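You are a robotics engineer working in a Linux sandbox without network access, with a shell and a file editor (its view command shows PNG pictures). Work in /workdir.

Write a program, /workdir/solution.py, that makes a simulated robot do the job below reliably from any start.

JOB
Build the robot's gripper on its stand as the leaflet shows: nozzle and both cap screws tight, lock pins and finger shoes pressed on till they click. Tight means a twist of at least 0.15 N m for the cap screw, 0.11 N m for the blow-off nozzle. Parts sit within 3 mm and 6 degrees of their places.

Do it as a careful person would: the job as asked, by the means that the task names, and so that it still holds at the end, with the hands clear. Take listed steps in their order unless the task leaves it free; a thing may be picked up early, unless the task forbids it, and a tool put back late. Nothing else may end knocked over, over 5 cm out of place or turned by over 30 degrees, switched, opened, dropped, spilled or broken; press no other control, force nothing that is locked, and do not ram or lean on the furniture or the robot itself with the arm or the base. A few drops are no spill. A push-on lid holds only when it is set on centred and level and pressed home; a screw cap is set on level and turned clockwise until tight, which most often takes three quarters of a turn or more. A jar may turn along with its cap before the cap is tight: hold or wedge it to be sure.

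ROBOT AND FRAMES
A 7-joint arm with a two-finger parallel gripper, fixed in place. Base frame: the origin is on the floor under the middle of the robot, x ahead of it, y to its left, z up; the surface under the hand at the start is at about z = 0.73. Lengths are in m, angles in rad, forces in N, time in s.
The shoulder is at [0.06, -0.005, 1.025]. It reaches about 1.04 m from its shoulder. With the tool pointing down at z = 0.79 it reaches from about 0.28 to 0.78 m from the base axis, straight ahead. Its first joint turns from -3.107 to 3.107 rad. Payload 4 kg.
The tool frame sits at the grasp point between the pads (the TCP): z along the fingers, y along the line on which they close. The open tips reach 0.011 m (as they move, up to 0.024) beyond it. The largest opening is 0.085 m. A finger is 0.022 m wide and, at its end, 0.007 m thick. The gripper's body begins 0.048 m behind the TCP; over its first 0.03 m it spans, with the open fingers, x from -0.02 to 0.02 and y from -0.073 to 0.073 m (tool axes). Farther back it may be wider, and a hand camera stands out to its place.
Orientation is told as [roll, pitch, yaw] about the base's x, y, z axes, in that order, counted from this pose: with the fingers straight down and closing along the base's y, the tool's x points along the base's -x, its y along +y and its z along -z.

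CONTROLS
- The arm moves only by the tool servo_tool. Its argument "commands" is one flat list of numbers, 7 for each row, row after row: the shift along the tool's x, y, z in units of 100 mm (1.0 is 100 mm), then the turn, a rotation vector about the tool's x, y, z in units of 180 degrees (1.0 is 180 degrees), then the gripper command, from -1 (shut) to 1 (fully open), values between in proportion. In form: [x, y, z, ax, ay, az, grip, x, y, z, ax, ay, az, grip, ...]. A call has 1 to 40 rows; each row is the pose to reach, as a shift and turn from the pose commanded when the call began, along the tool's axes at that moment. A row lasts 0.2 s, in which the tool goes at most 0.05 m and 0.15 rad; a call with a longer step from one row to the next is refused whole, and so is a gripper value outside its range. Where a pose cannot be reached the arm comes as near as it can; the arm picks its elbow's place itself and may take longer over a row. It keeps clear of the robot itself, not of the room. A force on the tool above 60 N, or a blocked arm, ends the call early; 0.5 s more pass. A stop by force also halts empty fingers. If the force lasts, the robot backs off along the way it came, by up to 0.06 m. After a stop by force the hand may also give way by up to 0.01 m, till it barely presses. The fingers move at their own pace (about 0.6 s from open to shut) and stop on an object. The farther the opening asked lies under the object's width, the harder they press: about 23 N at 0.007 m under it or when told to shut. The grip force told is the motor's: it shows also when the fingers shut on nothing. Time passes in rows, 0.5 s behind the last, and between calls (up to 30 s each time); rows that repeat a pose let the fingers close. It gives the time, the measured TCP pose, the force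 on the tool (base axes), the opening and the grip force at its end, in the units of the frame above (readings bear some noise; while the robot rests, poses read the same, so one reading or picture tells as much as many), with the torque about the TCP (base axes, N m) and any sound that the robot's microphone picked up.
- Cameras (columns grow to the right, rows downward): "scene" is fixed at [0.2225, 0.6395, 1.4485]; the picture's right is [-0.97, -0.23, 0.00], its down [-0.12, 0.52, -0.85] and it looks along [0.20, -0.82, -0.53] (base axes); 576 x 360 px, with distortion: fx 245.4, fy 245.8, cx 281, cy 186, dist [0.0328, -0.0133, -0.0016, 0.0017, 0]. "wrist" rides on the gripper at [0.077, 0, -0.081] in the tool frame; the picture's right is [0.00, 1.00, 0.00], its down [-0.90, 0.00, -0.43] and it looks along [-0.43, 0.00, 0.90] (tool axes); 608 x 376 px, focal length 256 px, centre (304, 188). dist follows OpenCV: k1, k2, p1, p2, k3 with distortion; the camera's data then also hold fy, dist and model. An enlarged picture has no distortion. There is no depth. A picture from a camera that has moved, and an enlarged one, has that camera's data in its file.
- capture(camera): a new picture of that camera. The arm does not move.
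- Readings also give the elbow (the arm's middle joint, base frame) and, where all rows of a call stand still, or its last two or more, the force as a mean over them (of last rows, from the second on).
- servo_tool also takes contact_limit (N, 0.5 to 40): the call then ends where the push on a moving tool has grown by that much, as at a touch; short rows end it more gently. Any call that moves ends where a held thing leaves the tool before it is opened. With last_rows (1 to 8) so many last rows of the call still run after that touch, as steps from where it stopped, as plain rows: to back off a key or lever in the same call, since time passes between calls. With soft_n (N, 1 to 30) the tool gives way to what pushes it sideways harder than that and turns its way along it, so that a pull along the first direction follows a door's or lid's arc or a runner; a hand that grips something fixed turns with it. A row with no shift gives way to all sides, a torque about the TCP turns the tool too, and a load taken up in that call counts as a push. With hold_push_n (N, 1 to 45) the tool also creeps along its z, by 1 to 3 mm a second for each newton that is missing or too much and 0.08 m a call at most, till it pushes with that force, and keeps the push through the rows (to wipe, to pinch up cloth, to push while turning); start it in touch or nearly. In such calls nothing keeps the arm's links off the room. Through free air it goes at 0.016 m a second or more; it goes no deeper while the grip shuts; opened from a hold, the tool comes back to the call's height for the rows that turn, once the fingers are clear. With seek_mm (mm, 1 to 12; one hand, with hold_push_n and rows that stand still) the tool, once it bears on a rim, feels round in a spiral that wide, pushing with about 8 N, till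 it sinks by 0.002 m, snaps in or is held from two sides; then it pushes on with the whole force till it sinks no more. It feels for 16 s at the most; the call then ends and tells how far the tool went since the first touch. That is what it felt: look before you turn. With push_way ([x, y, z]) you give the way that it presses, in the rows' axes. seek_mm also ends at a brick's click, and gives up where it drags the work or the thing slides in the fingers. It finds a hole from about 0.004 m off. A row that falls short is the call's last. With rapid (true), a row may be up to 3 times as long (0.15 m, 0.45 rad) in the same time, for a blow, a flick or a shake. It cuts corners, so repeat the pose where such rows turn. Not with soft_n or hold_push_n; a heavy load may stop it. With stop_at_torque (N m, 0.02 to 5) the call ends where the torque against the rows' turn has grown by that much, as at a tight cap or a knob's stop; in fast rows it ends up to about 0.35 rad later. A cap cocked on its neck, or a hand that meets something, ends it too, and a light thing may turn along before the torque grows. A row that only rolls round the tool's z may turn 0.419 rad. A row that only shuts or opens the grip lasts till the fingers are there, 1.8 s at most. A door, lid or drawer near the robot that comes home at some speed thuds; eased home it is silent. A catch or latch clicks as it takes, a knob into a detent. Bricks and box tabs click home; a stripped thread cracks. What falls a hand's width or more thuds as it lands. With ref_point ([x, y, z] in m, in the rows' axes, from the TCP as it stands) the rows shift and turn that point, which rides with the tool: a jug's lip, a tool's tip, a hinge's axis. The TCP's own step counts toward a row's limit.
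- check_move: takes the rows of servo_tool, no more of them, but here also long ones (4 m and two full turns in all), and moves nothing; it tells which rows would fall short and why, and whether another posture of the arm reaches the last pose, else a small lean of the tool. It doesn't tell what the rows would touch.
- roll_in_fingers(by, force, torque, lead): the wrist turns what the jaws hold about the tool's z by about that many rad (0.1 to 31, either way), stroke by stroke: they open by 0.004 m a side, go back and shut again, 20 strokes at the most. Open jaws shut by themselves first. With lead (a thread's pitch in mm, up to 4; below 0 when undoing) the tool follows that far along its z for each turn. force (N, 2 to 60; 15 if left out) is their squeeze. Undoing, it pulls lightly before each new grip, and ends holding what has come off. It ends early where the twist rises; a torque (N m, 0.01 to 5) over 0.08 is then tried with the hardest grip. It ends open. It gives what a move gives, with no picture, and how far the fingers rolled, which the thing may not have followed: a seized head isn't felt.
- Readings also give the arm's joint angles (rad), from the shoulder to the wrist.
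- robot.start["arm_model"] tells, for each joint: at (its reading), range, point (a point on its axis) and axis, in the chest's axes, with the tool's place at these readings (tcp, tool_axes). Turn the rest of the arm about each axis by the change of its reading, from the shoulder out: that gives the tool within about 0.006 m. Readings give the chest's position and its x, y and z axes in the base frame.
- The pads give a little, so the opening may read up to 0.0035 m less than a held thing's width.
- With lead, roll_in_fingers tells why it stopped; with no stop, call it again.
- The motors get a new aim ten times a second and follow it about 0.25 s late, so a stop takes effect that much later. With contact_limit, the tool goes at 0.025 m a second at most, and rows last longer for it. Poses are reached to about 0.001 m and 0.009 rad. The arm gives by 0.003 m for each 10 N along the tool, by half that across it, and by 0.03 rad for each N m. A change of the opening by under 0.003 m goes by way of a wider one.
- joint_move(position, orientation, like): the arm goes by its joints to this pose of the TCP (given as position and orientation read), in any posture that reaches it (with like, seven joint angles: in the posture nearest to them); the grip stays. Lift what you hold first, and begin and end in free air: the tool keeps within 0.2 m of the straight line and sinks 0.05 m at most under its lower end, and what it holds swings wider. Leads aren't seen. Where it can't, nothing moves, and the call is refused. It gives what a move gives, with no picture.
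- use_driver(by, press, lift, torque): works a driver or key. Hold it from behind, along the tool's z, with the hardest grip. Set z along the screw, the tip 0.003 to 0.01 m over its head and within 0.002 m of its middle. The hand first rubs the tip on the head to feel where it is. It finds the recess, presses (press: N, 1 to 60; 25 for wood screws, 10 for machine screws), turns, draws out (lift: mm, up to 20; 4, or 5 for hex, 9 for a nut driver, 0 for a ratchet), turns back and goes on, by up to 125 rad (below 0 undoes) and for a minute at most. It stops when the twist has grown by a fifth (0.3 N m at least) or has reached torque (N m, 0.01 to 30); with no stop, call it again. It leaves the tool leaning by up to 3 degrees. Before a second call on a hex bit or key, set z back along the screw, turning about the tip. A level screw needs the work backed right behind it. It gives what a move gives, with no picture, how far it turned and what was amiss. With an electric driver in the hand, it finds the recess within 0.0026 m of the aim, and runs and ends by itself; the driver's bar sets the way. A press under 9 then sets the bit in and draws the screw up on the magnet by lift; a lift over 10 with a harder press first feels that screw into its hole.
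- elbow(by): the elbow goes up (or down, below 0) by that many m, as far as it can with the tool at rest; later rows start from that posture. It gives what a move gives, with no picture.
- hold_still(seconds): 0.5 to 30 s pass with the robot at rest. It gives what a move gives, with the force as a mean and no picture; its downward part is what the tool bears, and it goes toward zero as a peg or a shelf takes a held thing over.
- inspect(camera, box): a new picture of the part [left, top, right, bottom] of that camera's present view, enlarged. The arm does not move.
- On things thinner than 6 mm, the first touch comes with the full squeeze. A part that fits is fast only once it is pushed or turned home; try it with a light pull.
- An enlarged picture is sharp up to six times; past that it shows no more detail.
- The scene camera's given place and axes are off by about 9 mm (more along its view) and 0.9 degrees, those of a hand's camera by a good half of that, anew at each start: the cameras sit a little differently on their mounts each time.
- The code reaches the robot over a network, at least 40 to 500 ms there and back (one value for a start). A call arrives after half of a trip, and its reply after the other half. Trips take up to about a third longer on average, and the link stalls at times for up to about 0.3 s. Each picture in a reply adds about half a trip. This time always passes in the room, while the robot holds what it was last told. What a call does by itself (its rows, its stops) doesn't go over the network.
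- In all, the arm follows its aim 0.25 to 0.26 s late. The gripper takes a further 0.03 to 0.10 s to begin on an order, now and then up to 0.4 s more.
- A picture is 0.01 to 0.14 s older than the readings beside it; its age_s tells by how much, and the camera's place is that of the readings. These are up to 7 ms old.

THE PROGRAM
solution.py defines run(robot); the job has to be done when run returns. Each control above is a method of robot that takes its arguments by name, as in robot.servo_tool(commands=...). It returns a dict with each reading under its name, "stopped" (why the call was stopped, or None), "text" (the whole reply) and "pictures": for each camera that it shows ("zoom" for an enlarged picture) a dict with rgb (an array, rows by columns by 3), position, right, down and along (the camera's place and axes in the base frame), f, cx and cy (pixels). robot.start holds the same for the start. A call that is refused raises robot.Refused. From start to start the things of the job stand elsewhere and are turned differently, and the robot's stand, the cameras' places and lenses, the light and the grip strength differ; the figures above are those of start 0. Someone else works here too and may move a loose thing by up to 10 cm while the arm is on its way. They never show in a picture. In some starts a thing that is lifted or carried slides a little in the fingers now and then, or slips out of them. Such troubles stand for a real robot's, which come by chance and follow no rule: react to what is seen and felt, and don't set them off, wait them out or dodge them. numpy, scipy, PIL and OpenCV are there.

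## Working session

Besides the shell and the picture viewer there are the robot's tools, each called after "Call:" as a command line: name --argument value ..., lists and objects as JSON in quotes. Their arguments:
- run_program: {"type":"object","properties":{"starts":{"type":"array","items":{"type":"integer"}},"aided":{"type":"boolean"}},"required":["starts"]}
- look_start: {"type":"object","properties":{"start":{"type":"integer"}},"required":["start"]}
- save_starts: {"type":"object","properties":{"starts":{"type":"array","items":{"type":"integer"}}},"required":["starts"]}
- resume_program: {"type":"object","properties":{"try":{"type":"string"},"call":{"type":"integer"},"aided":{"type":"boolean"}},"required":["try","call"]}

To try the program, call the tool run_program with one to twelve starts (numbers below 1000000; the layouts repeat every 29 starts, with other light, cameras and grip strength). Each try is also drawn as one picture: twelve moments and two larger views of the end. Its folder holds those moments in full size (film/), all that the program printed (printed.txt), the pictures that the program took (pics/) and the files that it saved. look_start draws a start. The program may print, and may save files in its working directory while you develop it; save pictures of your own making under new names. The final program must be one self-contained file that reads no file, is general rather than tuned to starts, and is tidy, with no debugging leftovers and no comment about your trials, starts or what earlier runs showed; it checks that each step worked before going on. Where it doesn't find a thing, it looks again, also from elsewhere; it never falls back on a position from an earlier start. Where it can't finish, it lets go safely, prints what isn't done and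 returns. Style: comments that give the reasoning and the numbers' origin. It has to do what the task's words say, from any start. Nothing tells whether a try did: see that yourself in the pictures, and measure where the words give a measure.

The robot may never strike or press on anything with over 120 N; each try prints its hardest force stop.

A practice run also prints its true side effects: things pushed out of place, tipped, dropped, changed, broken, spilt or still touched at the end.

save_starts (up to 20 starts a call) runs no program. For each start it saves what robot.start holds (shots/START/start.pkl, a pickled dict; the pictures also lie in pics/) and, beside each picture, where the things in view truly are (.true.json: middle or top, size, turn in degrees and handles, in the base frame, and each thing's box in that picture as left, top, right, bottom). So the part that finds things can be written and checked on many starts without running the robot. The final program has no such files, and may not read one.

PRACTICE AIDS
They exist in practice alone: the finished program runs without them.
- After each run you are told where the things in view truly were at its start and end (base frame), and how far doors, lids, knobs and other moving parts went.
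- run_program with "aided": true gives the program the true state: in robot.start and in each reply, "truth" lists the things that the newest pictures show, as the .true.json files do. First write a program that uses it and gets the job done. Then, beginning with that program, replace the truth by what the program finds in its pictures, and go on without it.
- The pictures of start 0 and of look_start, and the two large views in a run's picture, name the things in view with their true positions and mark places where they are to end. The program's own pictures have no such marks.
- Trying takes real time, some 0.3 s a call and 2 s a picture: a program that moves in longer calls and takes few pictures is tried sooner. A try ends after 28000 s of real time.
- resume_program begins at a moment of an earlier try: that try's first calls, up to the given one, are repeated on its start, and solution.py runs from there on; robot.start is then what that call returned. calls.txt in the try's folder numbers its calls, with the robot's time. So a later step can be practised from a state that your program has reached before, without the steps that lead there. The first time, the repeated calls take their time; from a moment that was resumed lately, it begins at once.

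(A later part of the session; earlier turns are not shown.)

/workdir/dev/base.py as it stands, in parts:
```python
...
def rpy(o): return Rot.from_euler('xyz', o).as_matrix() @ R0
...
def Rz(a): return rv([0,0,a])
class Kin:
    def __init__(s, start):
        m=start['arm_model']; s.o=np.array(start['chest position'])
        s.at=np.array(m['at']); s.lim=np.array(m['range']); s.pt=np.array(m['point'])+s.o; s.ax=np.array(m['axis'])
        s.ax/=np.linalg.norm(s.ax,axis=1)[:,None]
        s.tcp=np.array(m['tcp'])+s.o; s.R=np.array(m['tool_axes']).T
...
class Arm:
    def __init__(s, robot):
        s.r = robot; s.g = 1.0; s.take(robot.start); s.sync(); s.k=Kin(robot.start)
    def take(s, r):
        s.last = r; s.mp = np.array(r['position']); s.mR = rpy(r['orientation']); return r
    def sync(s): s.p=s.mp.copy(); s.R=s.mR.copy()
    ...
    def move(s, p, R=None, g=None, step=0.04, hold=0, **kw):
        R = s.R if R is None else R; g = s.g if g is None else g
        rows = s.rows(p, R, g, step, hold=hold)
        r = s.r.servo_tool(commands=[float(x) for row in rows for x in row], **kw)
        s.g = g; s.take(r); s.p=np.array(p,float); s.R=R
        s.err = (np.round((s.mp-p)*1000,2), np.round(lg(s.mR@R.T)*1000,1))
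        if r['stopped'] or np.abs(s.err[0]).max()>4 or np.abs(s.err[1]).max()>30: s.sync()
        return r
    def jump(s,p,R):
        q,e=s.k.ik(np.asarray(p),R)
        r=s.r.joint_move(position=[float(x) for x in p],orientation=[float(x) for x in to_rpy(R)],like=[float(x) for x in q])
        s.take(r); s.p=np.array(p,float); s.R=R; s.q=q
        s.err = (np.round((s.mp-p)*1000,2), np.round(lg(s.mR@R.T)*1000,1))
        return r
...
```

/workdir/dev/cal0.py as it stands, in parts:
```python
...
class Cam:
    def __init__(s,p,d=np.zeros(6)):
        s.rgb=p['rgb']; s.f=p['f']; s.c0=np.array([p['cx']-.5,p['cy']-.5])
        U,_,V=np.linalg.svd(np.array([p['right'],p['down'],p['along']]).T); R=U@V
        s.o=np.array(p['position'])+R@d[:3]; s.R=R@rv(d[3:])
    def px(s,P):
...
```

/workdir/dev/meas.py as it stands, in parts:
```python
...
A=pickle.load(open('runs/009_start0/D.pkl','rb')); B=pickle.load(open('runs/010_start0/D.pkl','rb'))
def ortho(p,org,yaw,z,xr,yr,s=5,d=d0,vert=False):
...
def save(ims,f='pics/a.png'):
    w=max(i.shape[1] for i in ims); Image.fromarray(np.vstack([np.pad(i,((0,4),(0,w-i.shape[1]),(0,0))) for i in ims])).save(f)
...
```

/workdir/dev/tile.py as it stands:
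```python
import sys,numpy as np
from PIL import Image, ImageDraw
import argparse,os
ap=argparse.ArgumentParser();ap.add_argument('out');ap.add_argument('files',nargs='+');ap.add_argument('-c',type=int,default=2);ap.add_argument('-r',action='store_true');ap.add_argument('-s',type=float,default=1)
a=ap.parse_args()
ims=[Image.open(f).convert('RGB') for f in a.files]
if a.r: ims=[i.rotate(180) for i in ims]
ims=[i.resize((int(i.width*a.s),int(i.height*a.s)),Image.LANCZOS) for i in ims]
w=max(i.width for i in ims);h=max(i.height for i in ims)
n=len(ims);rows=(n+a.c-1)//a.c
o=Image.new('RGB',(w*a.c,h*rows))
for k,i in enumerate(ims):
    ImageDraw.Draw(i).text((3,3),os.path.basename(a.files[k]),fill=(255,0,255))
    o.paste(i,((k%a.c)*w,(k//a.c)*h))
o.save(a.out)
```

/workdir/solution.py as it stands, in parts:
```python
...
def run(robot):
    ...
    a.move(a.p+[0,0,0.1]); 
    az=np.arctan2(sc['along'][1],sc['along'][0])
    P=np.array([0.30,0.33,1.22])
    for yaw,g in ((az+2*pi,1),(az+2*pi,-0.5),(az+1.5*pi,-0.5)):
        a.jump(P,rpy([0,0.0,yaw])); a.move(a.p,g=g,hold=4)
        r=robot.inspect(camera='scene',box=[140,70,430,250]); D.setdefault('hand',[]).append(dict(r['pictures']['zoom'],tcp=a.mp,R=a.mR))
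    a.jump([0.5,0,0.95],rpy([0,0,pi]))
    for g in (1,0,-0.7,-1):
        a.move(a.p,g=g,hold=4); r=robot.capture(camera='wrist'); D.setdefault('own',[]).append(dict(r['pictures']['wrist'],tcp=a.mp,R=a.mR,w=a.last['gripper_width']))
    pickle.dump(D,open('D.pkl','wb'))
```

View /workdir/pics/a.png

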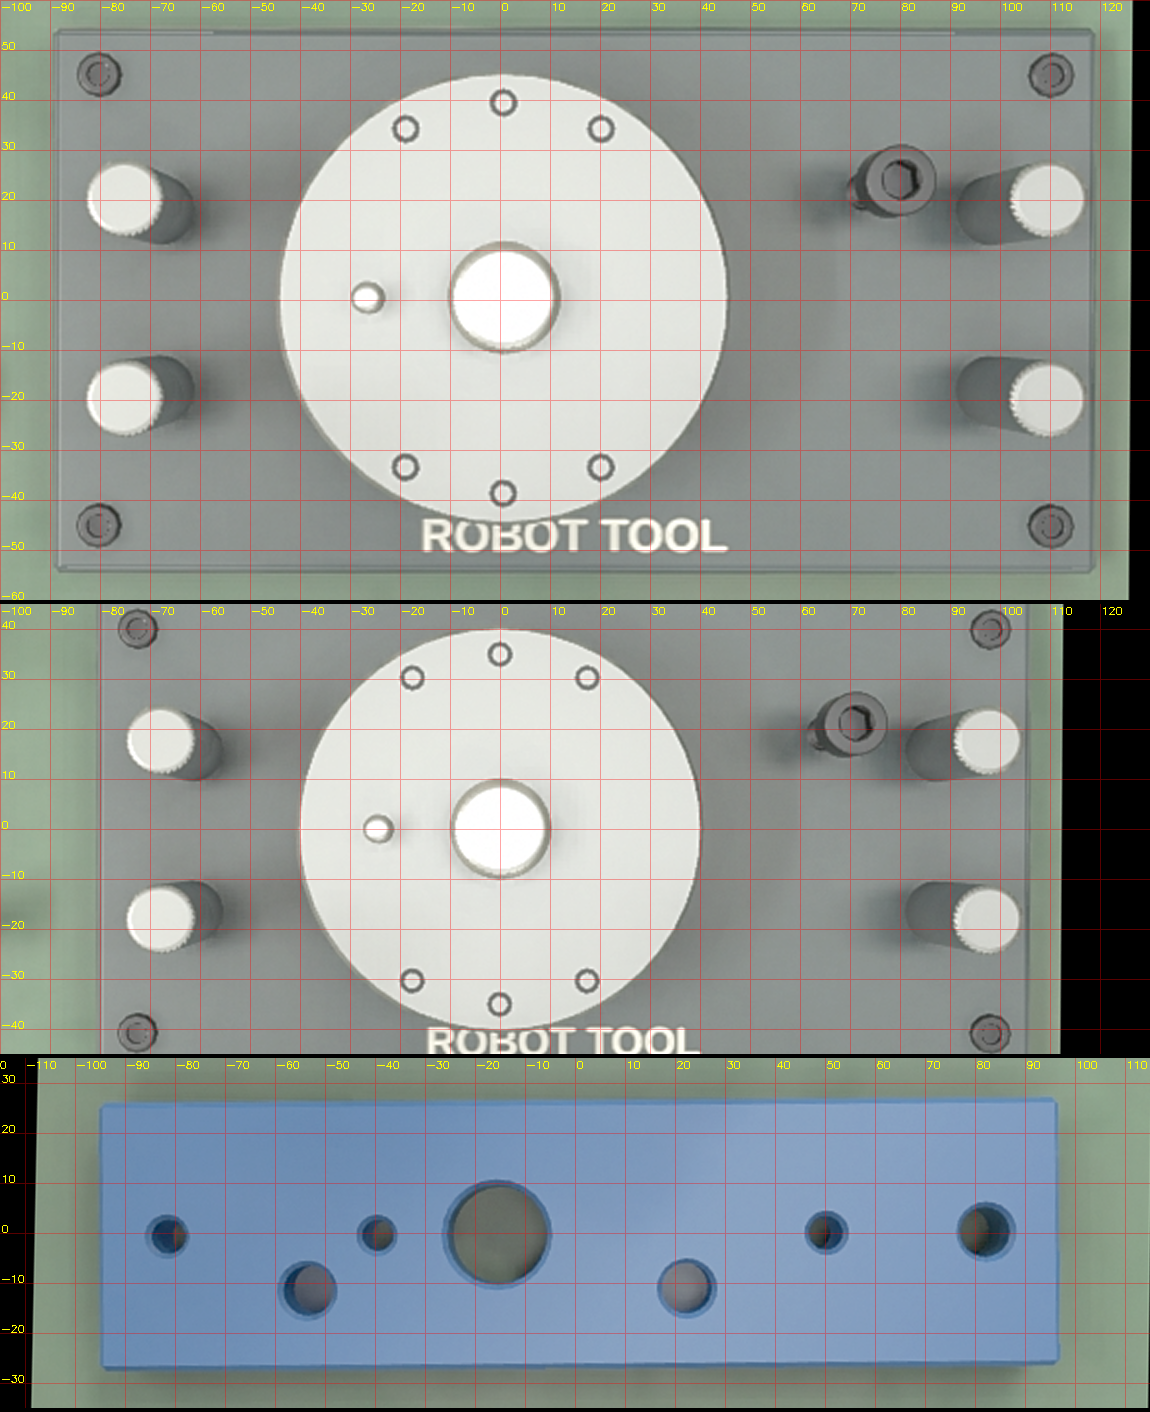

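```bash
cd /workdir/dev; cat > m2.py <<'E'
from meas import *
b=B['body']; y=81; c=np.array([0.588,-0.236])+Rz(np.radians(y))[:2,:2]@[0,0.0105]
def h(*a): 
    m=max(i.shape[0] for i in a); return np.hstack([np.pad(i,((0,m-i.shape[0]),(0,4),(0,0))) for i in a])
save([h(ortho(b[0],c,y,8,(50,85),(-30,30),6),ortho(b[0],c,y,26,(5,45),(-50,-10),6),ortho(b[0],c,y,40,(-60,-20),(-30,30),6),ortho(b[0],c,y,46,(-10,60),(-30,30),6)),
  h(ortho(b[3],c,y,22,(-85,85),(-5,60),6,vert=True)),
  h(ortho(b[1],c,y+90,52,(-50,30),(-5,60),6,vert=True),ortho(b[2],c,y+90,-52,(-50,30),(-5,60),6,vert=True)),
  h(ortho(b[1],c,y+90,35,(-50,30),(-5,60),6,vert=True),ortho(b[3],c,y,15,(-70,0),(-5,60),6,vert=True))])
f=A['finger']; c=(0.415,-0.054); y=178
save([h(ortho(f[1],c,y,12,(-25,25),(-20,20),7),ortho(f[1],c,y,44,(-25,25),(-20,20),7),ortho(f[1],c,y,56,(-25,25),(-20,20),7)),
 h(ortho(f[2],c,y,12,(-25,25),(-5,60),7,vert=True),ortho(f[2],c,y,8,(-25,25),(-5,60),7,vert=True),ortho(f[3],c,y+90,19,(-25,25),(-5,60),7,vert=True)),
 h(ortho(A['pin'][3],(0.494,0.068),np.degrees(1.8)+90,0,(-15,15),(-5,50),7,vert=True),ortho(A['sensor'][0],(0.719,0.208),np.degrees(1.5)+90,0,(-15,15),(-5,50),7,vert=True),ortho(B['dowel'][1],(0.593,0.122),np.degrees(0.2)+90,0,(-15,15),(-5,50),7,vert=True),ortho(A['screw'][0],(0.714,0.325),0,5,(-20,20),(-20,20),7),ortho(A['nozzle'][1],(0.653,0.169),np.degrees(1.5)+90,0,(-15,15),(15,110),4,vert=True))],'pics/b.png')
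E
python3 m2.py
```

```text
(no output)
```

View /workdir/pics/a.png

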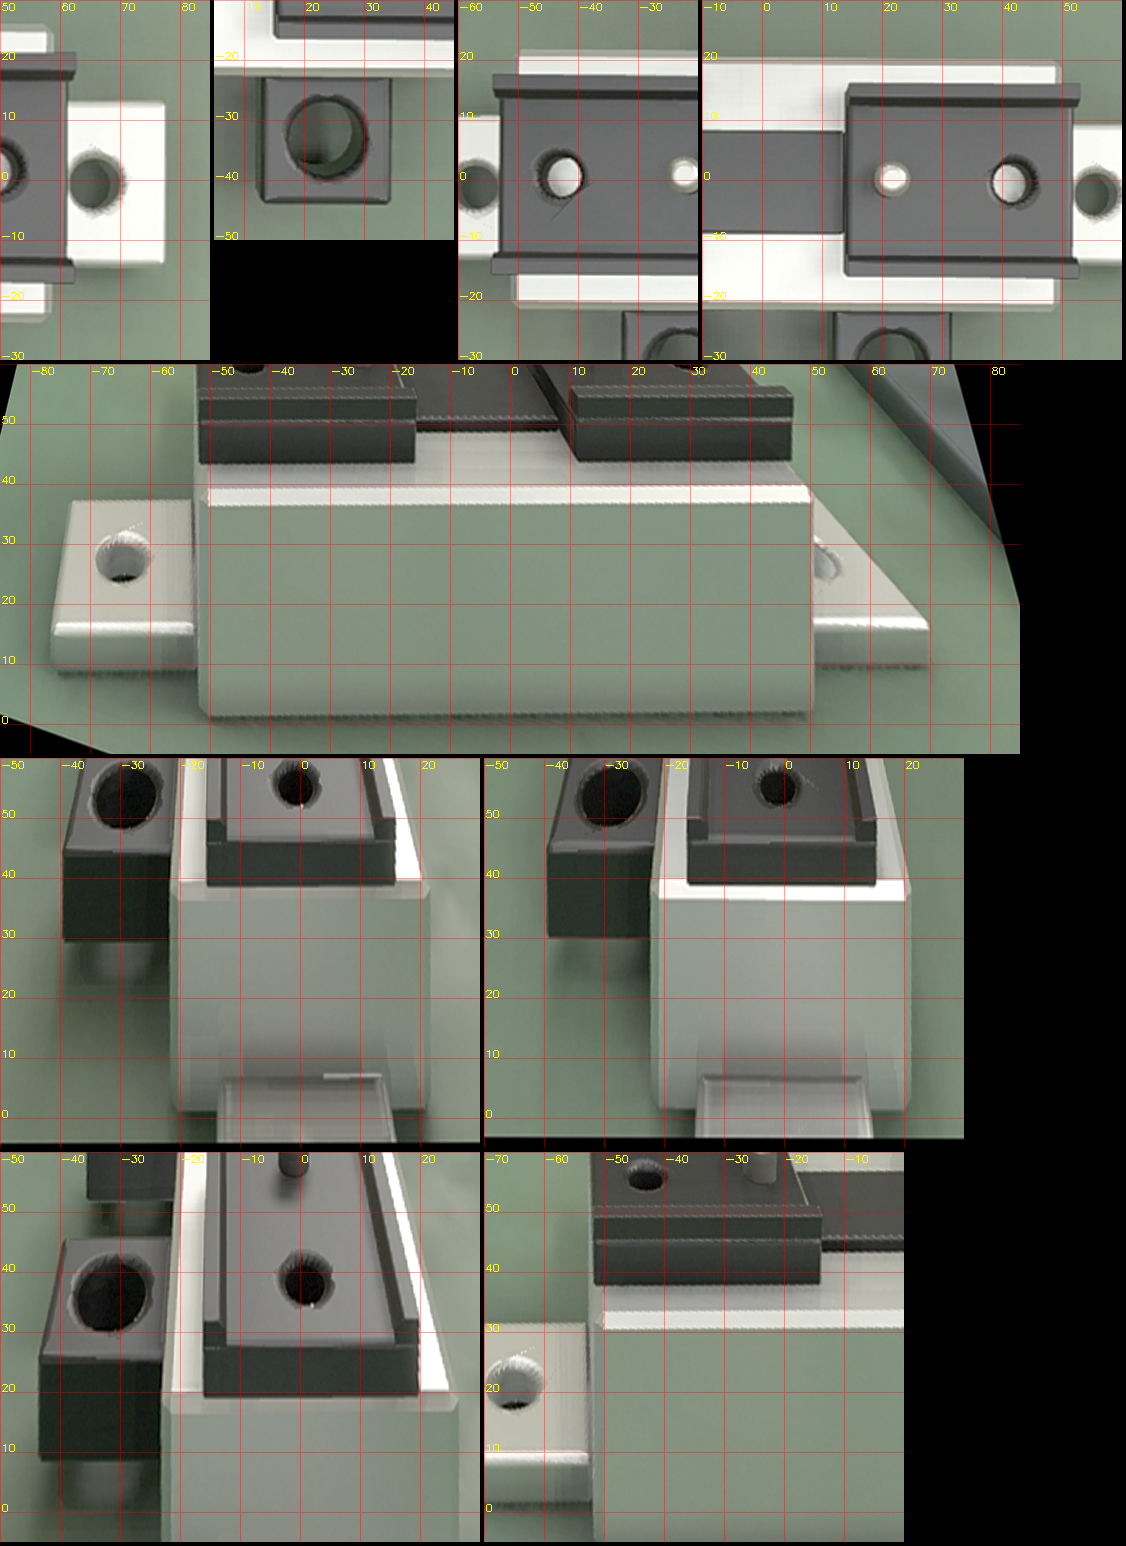

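View /workdir/pics/b.png

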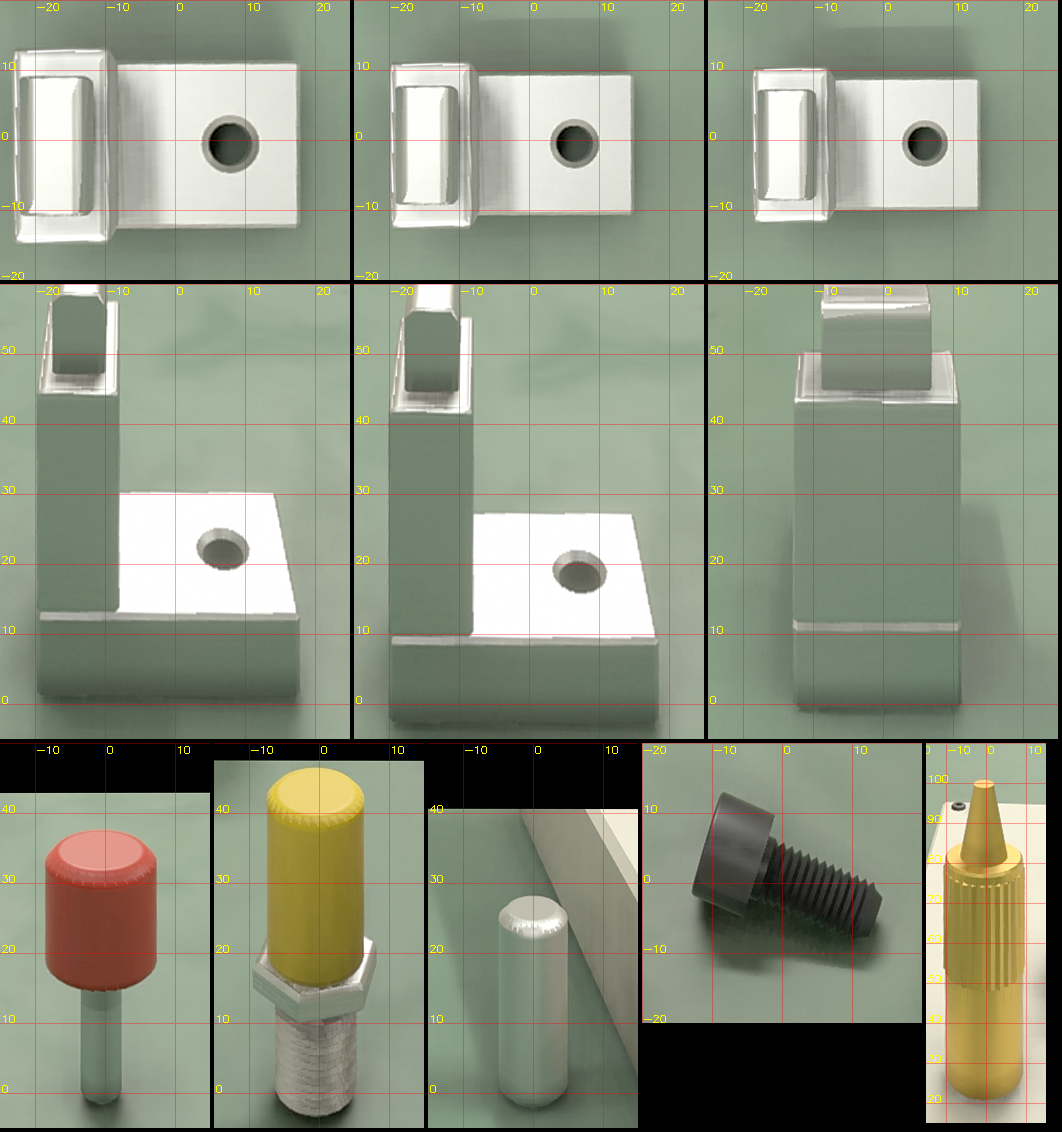

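```bash
cd /workdir
cat >> dev/base.py <<'E'
def tip(w): return 0.011-0.044+np.sqrt(0.0575**2-(0.037-(0.0854-w)/2)**2)
def G(w): return float(np.clip(w/0.085*2-1,-1,1))
def brief(r):
    keep=[l for l in r['text'].split('\n') if not l.startswith(('joint','elbow','chest','orientation'))]
    return ' | '.join(keep)+(' STOP:'+str(r['stopped']) if r['stopped'] else '')
E
cat dev/base.py > solution.py; cat >> solution.py <<'E'
pi=np.pi
def run(robot):
    a = Arm(robot); T=robot.start['truth']
    def all_(n): return [t for t in T if t['name']==n]
    nz=all_('blow-off nozzle')[0]['centre']; S=np.array([nz[0]-0.0372,nz[1]-0.1738,0.73]); SR=Rz(-pi/2)
    def at(x,y,z): return S+SR@np.array([x,y,z])/1000
    def go(p,yaw):
        if a.p[2]<0.93: a.move([a.p[0],a.p[1],0.93])
        a.jump([p[0],p[1],0.93],rpy([0,0,yaw]))
    def pick(P,yaw,w,h,op=0.016):
        a.move(a.p,g=G(w+op)); go(P,yaw); z=P[2]+h+tip(w)
        a.move([P[0],P[1],z+0.03]); a.move([P[0],P[1],z],step=0.01); r=a.move(a.p,g=-1,hold=3); print('grasp',brief(r))
        a.move([P[0],P[1],z+0.02],step=0.01); r=a.move([P[0],P[1],0.93],hold=3); print(' lifted',brief(r)); robot.inspect(camera='wrist',box=[204,170,404,294])
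    def put(P,yaw,w,h,depth,op=0.008,push=10):
        go(P,yaw); z=P[2]+h+tip(w)
        a.move([P[0],P[1],z+depth+0.004]); robot.inspect(camera='wrist',box=[204,170,404,294])
        r=a.move([P[0],P[1],z-0.003],step=0.005,contact_limit=5); print(' down: left %.1f'%((a.mp[2]-z)*1000),brief(r))
        if a.mp[2]-z>0.0015:
            r=a.move(a.p,hold=4,hold_push_n=push,seek_mm=4); a.sync(); print(' seek: left %.1f'%((a.mp[2]-z)*1000),brief(r))
    def leave(w,op=0.008):
        a.move(a.p,g=G(w+op),hold=2); p=a.p+[0,0,0.02]; r=a.move(p,step=0.01); print(' left',a.err); a.move([p[0],p[1],0.93]); robot.inspect(camera='wrist',box=[154,100,454,286])
    def foot(t): return np.array([t['centre'][0],t['centre'][1],t['foot_top_z'][0]])
    sc=all_('cap screw')
    pick(foot(sc[0]),pi/2 if False else pi,0.013,0.0185,0.01); spot=np.array([0.47,-0.05,0.73]); put(spot,pi,0.013,0.0185,0); leave(0.013)
    t=all_('adapter plate')[0]; y=np.radians(t['yaw'])
    pick(foot(t),y+pi,0.054,0.003); put(at(15.5,0,40),pi/2,0.054,0.003,0.01); leave(0.054)
    for t,x in zip(all_('steel dowel'),(-38,38)):
        pick(foot(t),pi,0.01,0.016); put(at(x,-11,42),pi,0.01,0.016,0.012); leave(0.01)
    t=all_('gripper body')[0]; y=np.radians(t['yaw'])
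    pick(foot(t)+Rz(y)@[0,0.0105,0],y+pi,0.044,0.027); put(at(0,0,54),pi/2,0.044,0.027,0.015); leave(0.044)
    for P,x in zip((spot,foot(sc[1])),(-66,66)):
        pick(P,pi,0.013,0.0185); put(at(x,0,54),pi/2,0.013,0.0185,0.009); leave(0.013)
    r=robot.capture(camera='wrist'); print(r['truth'])
E
```

```text
(no output)
```

Call:
run_program --starts '[1]' --aided true

```text
start 1: the program ran to its end; ended at 245 s after 115 calls; force stops 0; side effects: none; picture: runs/011_start1/film.png
truly, at the start (base frame, m): adapter plate middle [0.587, -0.189, 0.737], turned -10.0 degrees; gripper body middle [0.602, -0.341, 0.756], turned 72.0 degrees; steel dowel middle [0.515, 0.04, 0.743], turned -145.0 degrees; jaw sensor middle [0.71, 0.198, 0.751], turned 93.0 degrees; gripper finger middle [0.728, -0.275, 0.758], turned 112.0 degrees; steel dowel middle [0.705, 0.159, 0.743], turned 94.0 degrees; jaw sensor middle [0.479, 0.168, 0.751], turned -80.0 degrees; gripper finger middle [0.775, -0.087, 0.758], turned 30.0 degrees; cap screw middle [0.611, -0.032, 0.753], turned 158.0 degrees; lock pin middle [0.78, 0.055, 0.747], turned -43.0 degrees; finger shoe middle [0.634, 0.265, 0.767], turned -95.0 degrees; cap screw middle [0.542, -0.076, 0.743], turned -40.0 degrees; lock pin middle [0.738, 0.288, 0.747], turned 2.0 degrees; finger shoe middle [0.567, 0.227, 0.767], turned 97.0 degrees; blow-off nozzle middle [0.653, 0.219, 0.788], turned -90.0 degrees; t-handle hex key middle [0.748, -0.185, 0.796], turned -90.0 degrees
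truly, at the end (base frame, m): adapter plate middle [0.615, 0.029, 0.777], turned -90.0 degrees; gripper body middle [0.604, 0.045, 0.81], turned -90.0 degrees; jaw sensor middle [0.71, 0.198, 0.751], turned 93.0 degrees; gripper finger middle [0.728, -0.275, 0.758], turned 112.0 degrees; jaw sensor middle [0.479, 0.168, 0.751], turned -80.0 degrees; gripper finger middle [0.775, -0.087, 0.758], turned 30.0 degrees; cap screw middle [0.602, -0.021, 0.745], turned 166.0 degrees; lock pin middle [0.78, 0.055, 0.747], turned -43.0 degrees; finger shoe middle [0.634, 0.265, 0.767], turned -95.0 degrees; cap screw middle [0.615, -0.021, 0.794], turned -121.0 degrees; lock pin middle [0.738, 0.288, 0.747], turned 2.0 degrees; finger shoe middle [0.567, 0.227, 0.767], turned 97.0 degrees; blow-off nozzle middle [0.653, 0.219, 0.788], turned -90.0 degrees; t-handle hex key middle [0.748, -0.185, 0.796], turned -90.0 degrees; leaflet middle [0.931, -0.045, 0.863], turned -89.0 degrees
OP:stopped in row 4: the force on the tool changed by as much as was asked; the commanded pose now lies on the row's line, as far along as the tool got
 left (array([1.7, 0.3, 0.4]), array([ 0., -2., -0.]))
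[{'name': 'adapter plate', 'centre': [0.615, 0.029, 0.777], 'size': [0.193, 0.054, 0.014], 'yaw': -90.0, 'tilt': 0, 'foot_top_z': [0.77, 0.784]}, {'name': 'gripper body', 'centre': [0.604, 0.045, 0.81], 'size': [0.156, 0.066, 0.053], 'yaw': -90.0, 'tilt': 0, 'foot_top_z': [0.784, 0.837]}, {'name': 'steel dowel', 'centre': [0.604, 0.083, 0.787], 'size': [0.01, 0.01, 0.026], 'yaw': -146.0, 'tilt': 0, 'foot_top_z': [0.774, 0.8]}, {'name': 'jaw sensor', 'centre': [0.71, 0.198, 0.751], 'size': [0.016, 0.018, 0.043], 'yaw': 93.0, 'tilt': 0, 'foot_top_z': [0.73, 0.773]}, {'name': 'gripper finger', 'centre': [0.728, -0.275, 0.758], 'size': [0.038, 0.024, 0.056], 'yaw': 112.0, 'tilt': 0, 'foot_top_z': [0.73, 0.786]}, {'name': 'steel dowel', 'centre': [0.604, 0.007, 0.787], 'size': [0.01, 0.01, 0.026], 'yaw': 101.0, 'tilt': 0, 'foot_top_z': [0.774, 0.8]}, {'name': 'jaw sensor', 'centre': [0.479, 0.168, 0.751], 'size': [0.016, 0.018, 0.043], 'yaw': -80.0, 'tilt': 0, 'foot_top_z': [0.73, 0.773]}, {'name': 'gripper finger', 'centre': [0.775, -0.087, 0.758], 'size': [0.038, 0.024, 0.056], 'yaw': 30.0, 'tilt': 0, 'foot_top_z': [0.73, 0.786]}, {'name': 'cap screw', 'centre': [0.602, -0.021, 0.745], 'size': [0.013, 0.013, 0.026], 'yaw': 166.0, 'tilt': 79, 'foot_top_z': [0.735, 0.756]}, {'name': 'lock pin', 'centre': [0.78, 0.055, 0.747], 'size': [0.016, 0.016, 0.035], 'yaw': -43.0, 'tilt': 0, 'foot_top_z': [0.73, 0.765]}, {'name': 'finger shoe', 'centre': [0.634, 0.265, 0.767], 'size': [0.016, 0.024, 0.019], 'yaw': -95.0, 'tilt': 0, 'foot_top_z': [0.758, 0.777]}, {'name': 'cap screw', 'centre': [0.615, -0.021, 0.794], 'size': [0.013, 0.013, 0.026], 'yaw': -121.0, 'tilt': 0, 'foot_top_z': [0.781, 0.807]}, {'name': 'lock pin', 'centre': [0.738, 0.288, 0.747], 'size': [0.016, 0.016, 0.035],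 'yaw': 2.0, 'tilt': 0, 'foot_top_z': [0.73, 0.765]}, {'name': 'finger shoe', 'centre': [0.567, 0.227, 0.767], 'size': [0.016, 0.024, 0.019], 'yaw': 97.0, 'tilt': 0, 'foot_top_z': [0.758, 0.777]}, {'name': 'blow-off nozzle', 'centre': [0.653, 0.219, 0.788], 'size': [0.02, 0.02, 0.083], 'yaw': -90.0, 'tilt': 0, 'foot_top_z': [0.747, 0.83]}, {'name': 't-handle hex key', 'centre': [0.748, -0.185, 0.796], 'size': [0.072, 0.018, 0.124], 'yaw': -90.0, 'tilt': 0, 'foot_top_z': [0.734, 0.858]}]
```

```bash
cd /workdir; cut -c1-420 runs/011_start1/printed.txt | head -40 | sed 's/contact_force/F/; s/wrist_torque/T/; s/gripper_width/w/; s/position/p/'; P=runs/011_start1/pics; F=($(ls $P/*zoom.png)); python3 dev/tile.py pics/a.png ${F[@]:0:21} -c 3 -s 0.66
```

```text
grasp time: 15.6 | p: [0.6134, -0.0347, 0.7901] | F: [-1.2, -2.0, 12.1] | mean force: [-2.11, -2.77, 13.7] | T: [-0.03, 0.09, 0.0] | w: 0.0 | grip_force: 18.8
 lifted time: 19.5 | p: [0.6101, -0.0322, 0.9301] | F: [-0.3, 0.7, 0.3] | mean force: [-0.18, -0.2, 0.68] | T: [-0.04, 0.0, -0.02] | w: 0.0 | grip_force: 23.2
 down: left -3.9 time: 26.0 | p: [0.4706, -0.0499, 0.7691] | F: [1.6, 0.6, -0.1] | T: [0.01, -0.02, 0.0] | w: 0.0 | grip_force: 22.9
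 left (array([ 1.  , -0.4 , -0.59]), array([-2. , -4. , -0.6]))
grasp time: 40.8 | p: [0.5862, -0.1886, 0.7532] | F: [-0.8, 0.5, 0.2] | mean force: [0.25, 0.16, 0.33] | T: [0.0, -0.19, -0.01] | w: 0.0538 | grip_force: 29.0
 lifted time: 44.7 | p: [0.5862, -0.1904, 0.9315] | F: [0.3, -0.2, -4.0] | mean force: [-0.29, -0.2, -2.87] | T: [0.01, 0.0, 0.04] | w: 0.0538 | grip_force: 28.8
 down: left 0.2 time: 56.3 | p: [0.6154, 0.0294, 0.7936] | F: [0.4, -1.5, -3.6] | T: [-0.01, -0.03, 0.01] | w: 0.0538 | grip_force: 28.9 | stopped in row 4: the force on the tool changed by as much as was asked; the commanded pose now lies on the row's line, as far along as the tool got STOP:stopped in row 4: the force on the tool changed by as much as was asked; the commande
 left (array([ 1.6,  0.5, -0.6]), array([ 0., -2., -9.]))
grasp time: 73.8 | p: [0.515, 0.04, 0.7706] | F: [-0.6, 0.1, -0.1] | mean force: [0.16, -0.02, 0.17] | T: [0.01, -0.02, 0.01] | w: 0.0094 | grip_force: 29.3
 lifted time: 77.5 | p: [0.5144, 0.0415, 0.9291] | F: [0.2, 0.7, -0.3] | mean force: [-0.31, 0.23, 0.25] | T: [0.0, -0.01, 0.01] | w: 0.0094 | grip_force: 28.4
 down: left 9.7 time: 84.0 | p: [0.6047, 0.0835, 0.8222] | F: [-0.4, -0.8, 0.3] | T: [0.0, -0.01, -0.01] | w: 0.0094 | grip_force: 29.0 | stopped in row 3: the force on the tool changed by as much as was asked; the commanded pose now lies on the row's line, as far along as the tool got STOP:stopped in row 3: the force on the tool changed by as much as was asked; the commanded
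 seek: left 1.9 time: 86.7 | p: [0.6048, 0.0833, 0.8144] | F: [0.2, 0.1, 0.2] | mean force: [-1.66, -0.53, 5.51] | T: [0.0, 0.01, 0.01] | w: 0.0094 | grip_force: 29.5 | the tool went since the first touch: [0.0, -0.0001, -0.0079] | stopped in row 5: it sank and bears again, or is held from two sides; the commanded pose is now the measured one STOP:stopped in row 5: it sank an
 left (array([ 0.5, -0.1, -0.3]), array([ 2., -2.,  0.]))
grasp time: 102.0 | p: [0.7055, 0.1585, 0.7709] | F: [-1.1, -0.2, 1.0] | mean force: [0.06, 0.24, 0.3] | T: [0.03, -0.02, 0.0] | w: 0.0099 | grip_force: 28.3
 lifted time: 105.9 | p: [0.7058, 0.1599, 0.9312] | F: [-0.7, -1.2, -0.2] | mean force: [-0.25, -0.19, 0.35] | T: [-0.01, 0.0, 0.0] | w: 0.0099 | grip_force: 28.9
 down: left 2.3 time: 113.2 | p: [0.6049, 0.0075, 0.8148] | F: [0.6, 0.3, 1.1] | T: [-0.01, -0.03, -0.03] | w: 0.0099 | grip_force: 28.9 | stopped in row 4: the force on the tool changed by as much as was asked; the commanded pose now lies on the row's line, as far along as the tool got STOP:stopped in row 4: the force on the tool changed by as much as was asked; the commande
 seek: left 0.0 time: 130.7 | p: [0.6033, 0.0066, 0.8125] | F: [3.8, 0.6, 6.0] | mean force: [-0.32, -0.2, 7.7] | T: [0.06, -0.1, 0.01] | w: 0.0097 | grip_force: 28.6 | the tool went since the first touch: [-0.0016, -0.0009, -0.0022]
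 left (array([-2.8, -0.5, -4.8]), array([-1., 14., -0.]))
grasp time: 149.9 | p: [0.5918, -0.3381, 0.7797] | F: [-0.5, 0.4, 0.1] | mean force: [-0.26, 0.06, 0.2] | T: [0.0, -0.05, 0.04] | w: 0.044 | grip_force: 29.0
 lifted time: 153.6 | p: [0.5912, -0.337, 0.9296] | F: [-1.2, 0.2, -4.4] | mean force: [0.01, -0.17, -4.4] | T: [0.01, 0.04, 0.02] | w: 0.044 | grip_force: 29.1
 down: left 0.5 time: 170.2 | p: [0.6156, 0.0445, 0.8336] | F: [0.1, -0.3, -4.4] | T: [0.03, 0.0, -0.02] | w: 0.044 | grip_force: 28.2 | stopped in row 5: the force on the tool changed by as much as was asked; the commanded pose now lies on the row's line, as far along as the tool got STOP:stopped in row 5: the force on the tool changed by as much as was asked; the commanded 
 left (array([-0.4,  1.4, -1.3]), array([-0.,  0.,  2.]))
grasp time: 189.1 | p: [0.4689, -0.0506, 0.7738] | F: [0.6, 0.2, 0.3] | mean force: [0.1, 0.04, 0.27] | T: [0.01, 0.02, 0.03] | w: 0.0 | grip_force: 23.5
 lifted time: 194.5 | p: [0.4709, -0.0497, 0.931] | F: [0.1, 0.3, 0.6] | mean force: [-0.44, -0.03, 0.37] | T: [-0.01, -0.01, 0.01] | w: 0.0 | grip_force: 23.4
 down: left -3.1 time: 205.4 | p: [0.6165, 0.1117, 0.8239] | F: [-0.4, 0.6, -0.1] | T: [0.02, 0.01, -0.01] | w: 0.0 | grip_force: 23.6
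 left (array([1.3 , 0.9 , 0.21]), array([-0. ,  2. ,  0.2]))
grasp time: 224.1 | p: [0.5424, -0.0753, 0.7734] | F: [-0.1, -0.4, 0.3] | mean force: [-0.02, 0.16, 0.36] | T: [-0.03, 0.0, -0.05] | w: 0.013 | grip_force: 28.9
 lifted time: 227.9 | p: [0.5408, -0.0762, 0.9321] | F: [0.3, 0.5, -0.2] | mean force: [-0.26, 0.04, 0.6] | T: [0.0, 0.02, 0.02] | w: 0.013 | grip_force: 29.0
 down: left -0.7 time: 238.6 | p: [0.6147, -0.0209, 0.8263] | F: [-0.1, -0.9, 0.6] | T: [0.02, 0.02, 0.04] | w: 0.0113 | grip_force: 28.1 | stopped in row 4: the force on the tool changed by as much as was asked; the commanded pose now lies on the row's line, as far along as the tool got STOP:stopped in row 4: the force on the tool changed by as much as was asked; the command
 left (array([1.7, 0.3, 0.4]), array([ 0., -2., -0.]))
[{'name': 'adapter plate', 'centre': [0.615, 0.029, 0.777], 'size': [0.193, 0.054, 0.014], 'yaw': -90.0, 'tilt': 0, 'foot_top_z': [0.77, 0.784]}, {'name': 'gripper body', 'centre': [0.604, 0.045, 0.81], 'size': [0.156, 0.066, 0.053], 'yaw': -90.0, 'tilt': 0, 'foot_top_z': [0.784, 0.837]}, {'name': 'steel dowel', 'centre': [0.604, 0.083, 0.787], 'size': [0.01, 0.01, 0.026], 'yaw': -146.0, 'tilt': 0, 'foot_top_z': [0.7
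```

View /workdir/pics/a.png

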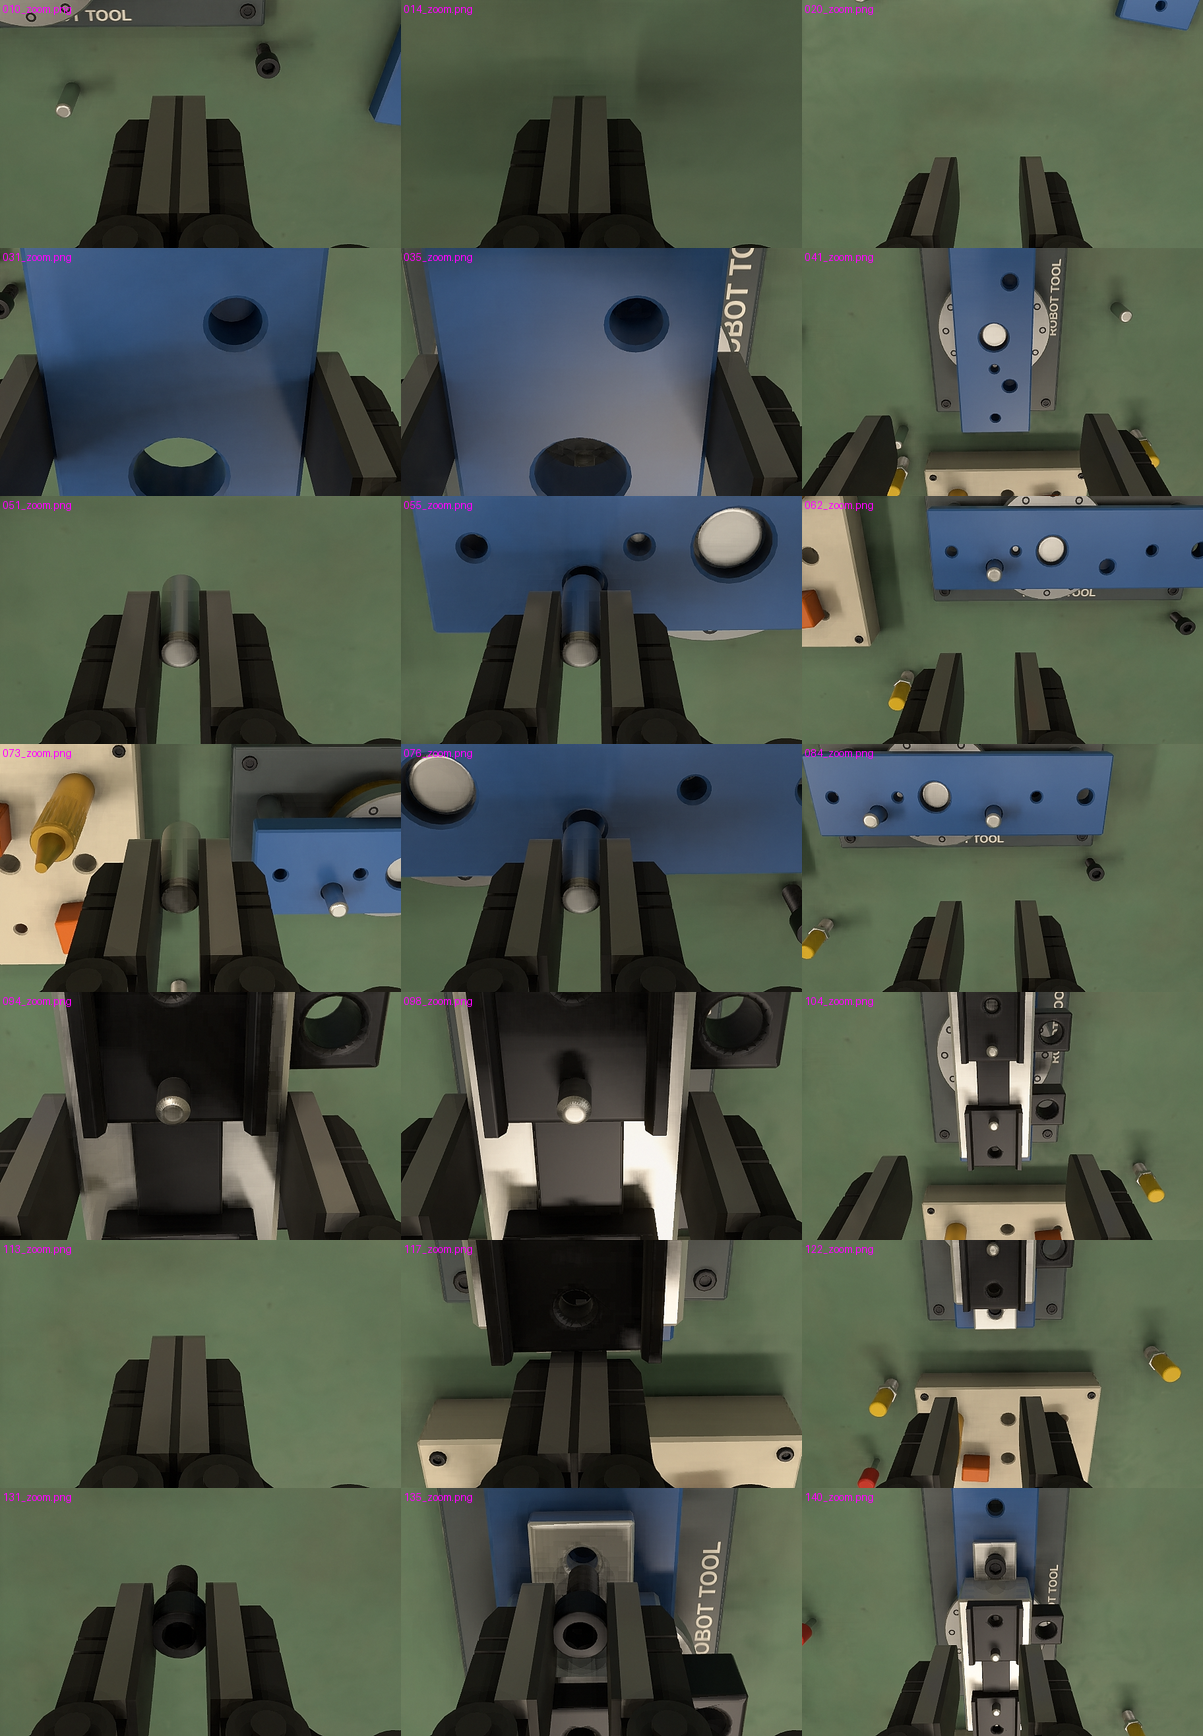

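```bash
cd /workdir; python3 - <<'E'
s=open('dev/base.py').read()
s=s.replace("""        s.g = g; s.take(r); s.p=np.array(p,float); s.R=R
""","""        p0=s.p; s.g = g; s.take(r); s.p=np.array(p,float); s.R=R
        if r['stopped'] and "row's line" in r['stopped']:
            d=(s.p-p0)/np.linalg.norm(s.p-p0); s.p=p0+d*((s.mp-p0)@d); return r
""")
s=s.replace("s.k=Kin(robot.start)","s.k=Kin(robot.start if 'arm_model' in robot.start else AM)")
s=s.replace("return ' | '.join(keep)+(' STOP:'+str(r['stopped']) if r['stopped'] else '')","return ' | '.join(keep).replace('contact_force','F').replace('wrist_torque','T').replace('gripper_width','w').replace('position','p').replace(\"the force on the tool changed by as much as was asked; the commanded pose now lies on the row's line, as far along as the tool got\",'CL')")
import pickle
d=pickle.load(open('shots/1/start.pkl','rb'))
s+="AM="+repr({'arm_model':d['arm_model'],'chest position':d['chest position']})+"\n"
open('dev/base.py','w').write(s)
t=open('solution.py').read()
t=t[t.index('pi=np.pi'):t.index("    sc=all_('cap screw')")]
t+='''    k=all_('t-handle hex key')[0]; P=foot(k); w=0.018; h=0.100
    a.move(a.p,g=G(0.04)); a.jump([P[0]-0.05,P[1],0.93],rpy([0,0,pi])); a.move([P[0],P[1],0.895]); print(a.err,a.last['joint angles'])
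    z=P[2]+h+tip(w); a.move([P[0],P[1],z],step=0.01); r=a.move(a.p,g=-1,hold=3); print('key',brief(r))
    r=a.move([P[0],P[1],z+0.03],step=0.005); print(a.err,brief(r)); a.move([P[0]-0.05,P[1],z+0.05]);a.move([P[0]-0.08,P[1],0.99]); robot.inspect(camera='wrist',box=[204,150,404,274])
    Q=at(66,0,77); a.jump([Q[0],Q[1],0.99],rpy([0,0,pi])); a.move(Q+[0,0,h+tip(w)+0.006]); robot.inspect(camera='wrist',box=[204,120,404,244])
    for i in range(3):
        r=a.take(robot.use_driver(by=60,press=10,lift=5,torque=0.25)); a.sync(); print('drive',r['orientation'],brief(r),r['stopped']); r2=robot.inspect(camera='wrist',box=[204,120,404,244]); print([t for t in r2['truth'] if 'screw' in t['name'] or 'key' in t['name']])
        if 'twist' in r['text'] or 'torque of' in r['text']: break
    r=a.move(a.p+[0,0,0.02],step=0.005); print(brief(r)); a.move([a.p[0],a.p[1],0.99])
    a.jump([P[0]-0.08,P[1],0.99],rpy([0,0,pi])); a.move([P[0]-0.05,P[1],z+0.05]);a.move([P[0],P[1],z+0.03]);robot.inspect(camera='wrist',box=[204,120,404,244]); r=a.move([P[0],P[1],z],step=0.005,contact_limit=5); print('back',brief(r))
    a.move(a.p,g=G(0.04),hold=2); a.move([P[0],P[1],0.895]); a.move([P[0]-0.05,P[1],0.93])
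    t=all_('blow-off nozzle')[0]
    pick(foot(t),pi,0.02,0.045); put(at(97.5,0,51),pi,0.02,0.045,0.003)
    for i in range(3):
        r=a.take(robot.roll_in_fingers(by=31,force=15,torque=0.16,lead=1.5)); a.sync(); print('roll',r['orientation'],brief(r),r['stopped']); r2=robot.inspect(camera='wrist',box=[204,170,404,294]); print([t for t in r2['truth'] if 'nozzle' in t['name']])
    a.g=G(0.03); leave(0.02)
    for t,x in zip(all_('jaw sensor'),(-24,24)):
        pick(foot(t),pi,0.014,0.028); put(at(x,-33,54+12),pi,0.014,0.028,0.014); leave(0.014)
    r=robot.capture(camera='wrist'); print([t for t in r['truth'] if 'sensor' in t['name']])
'''
open('solution.py','w').write(s+t)
E
```

```text
(no output)
```

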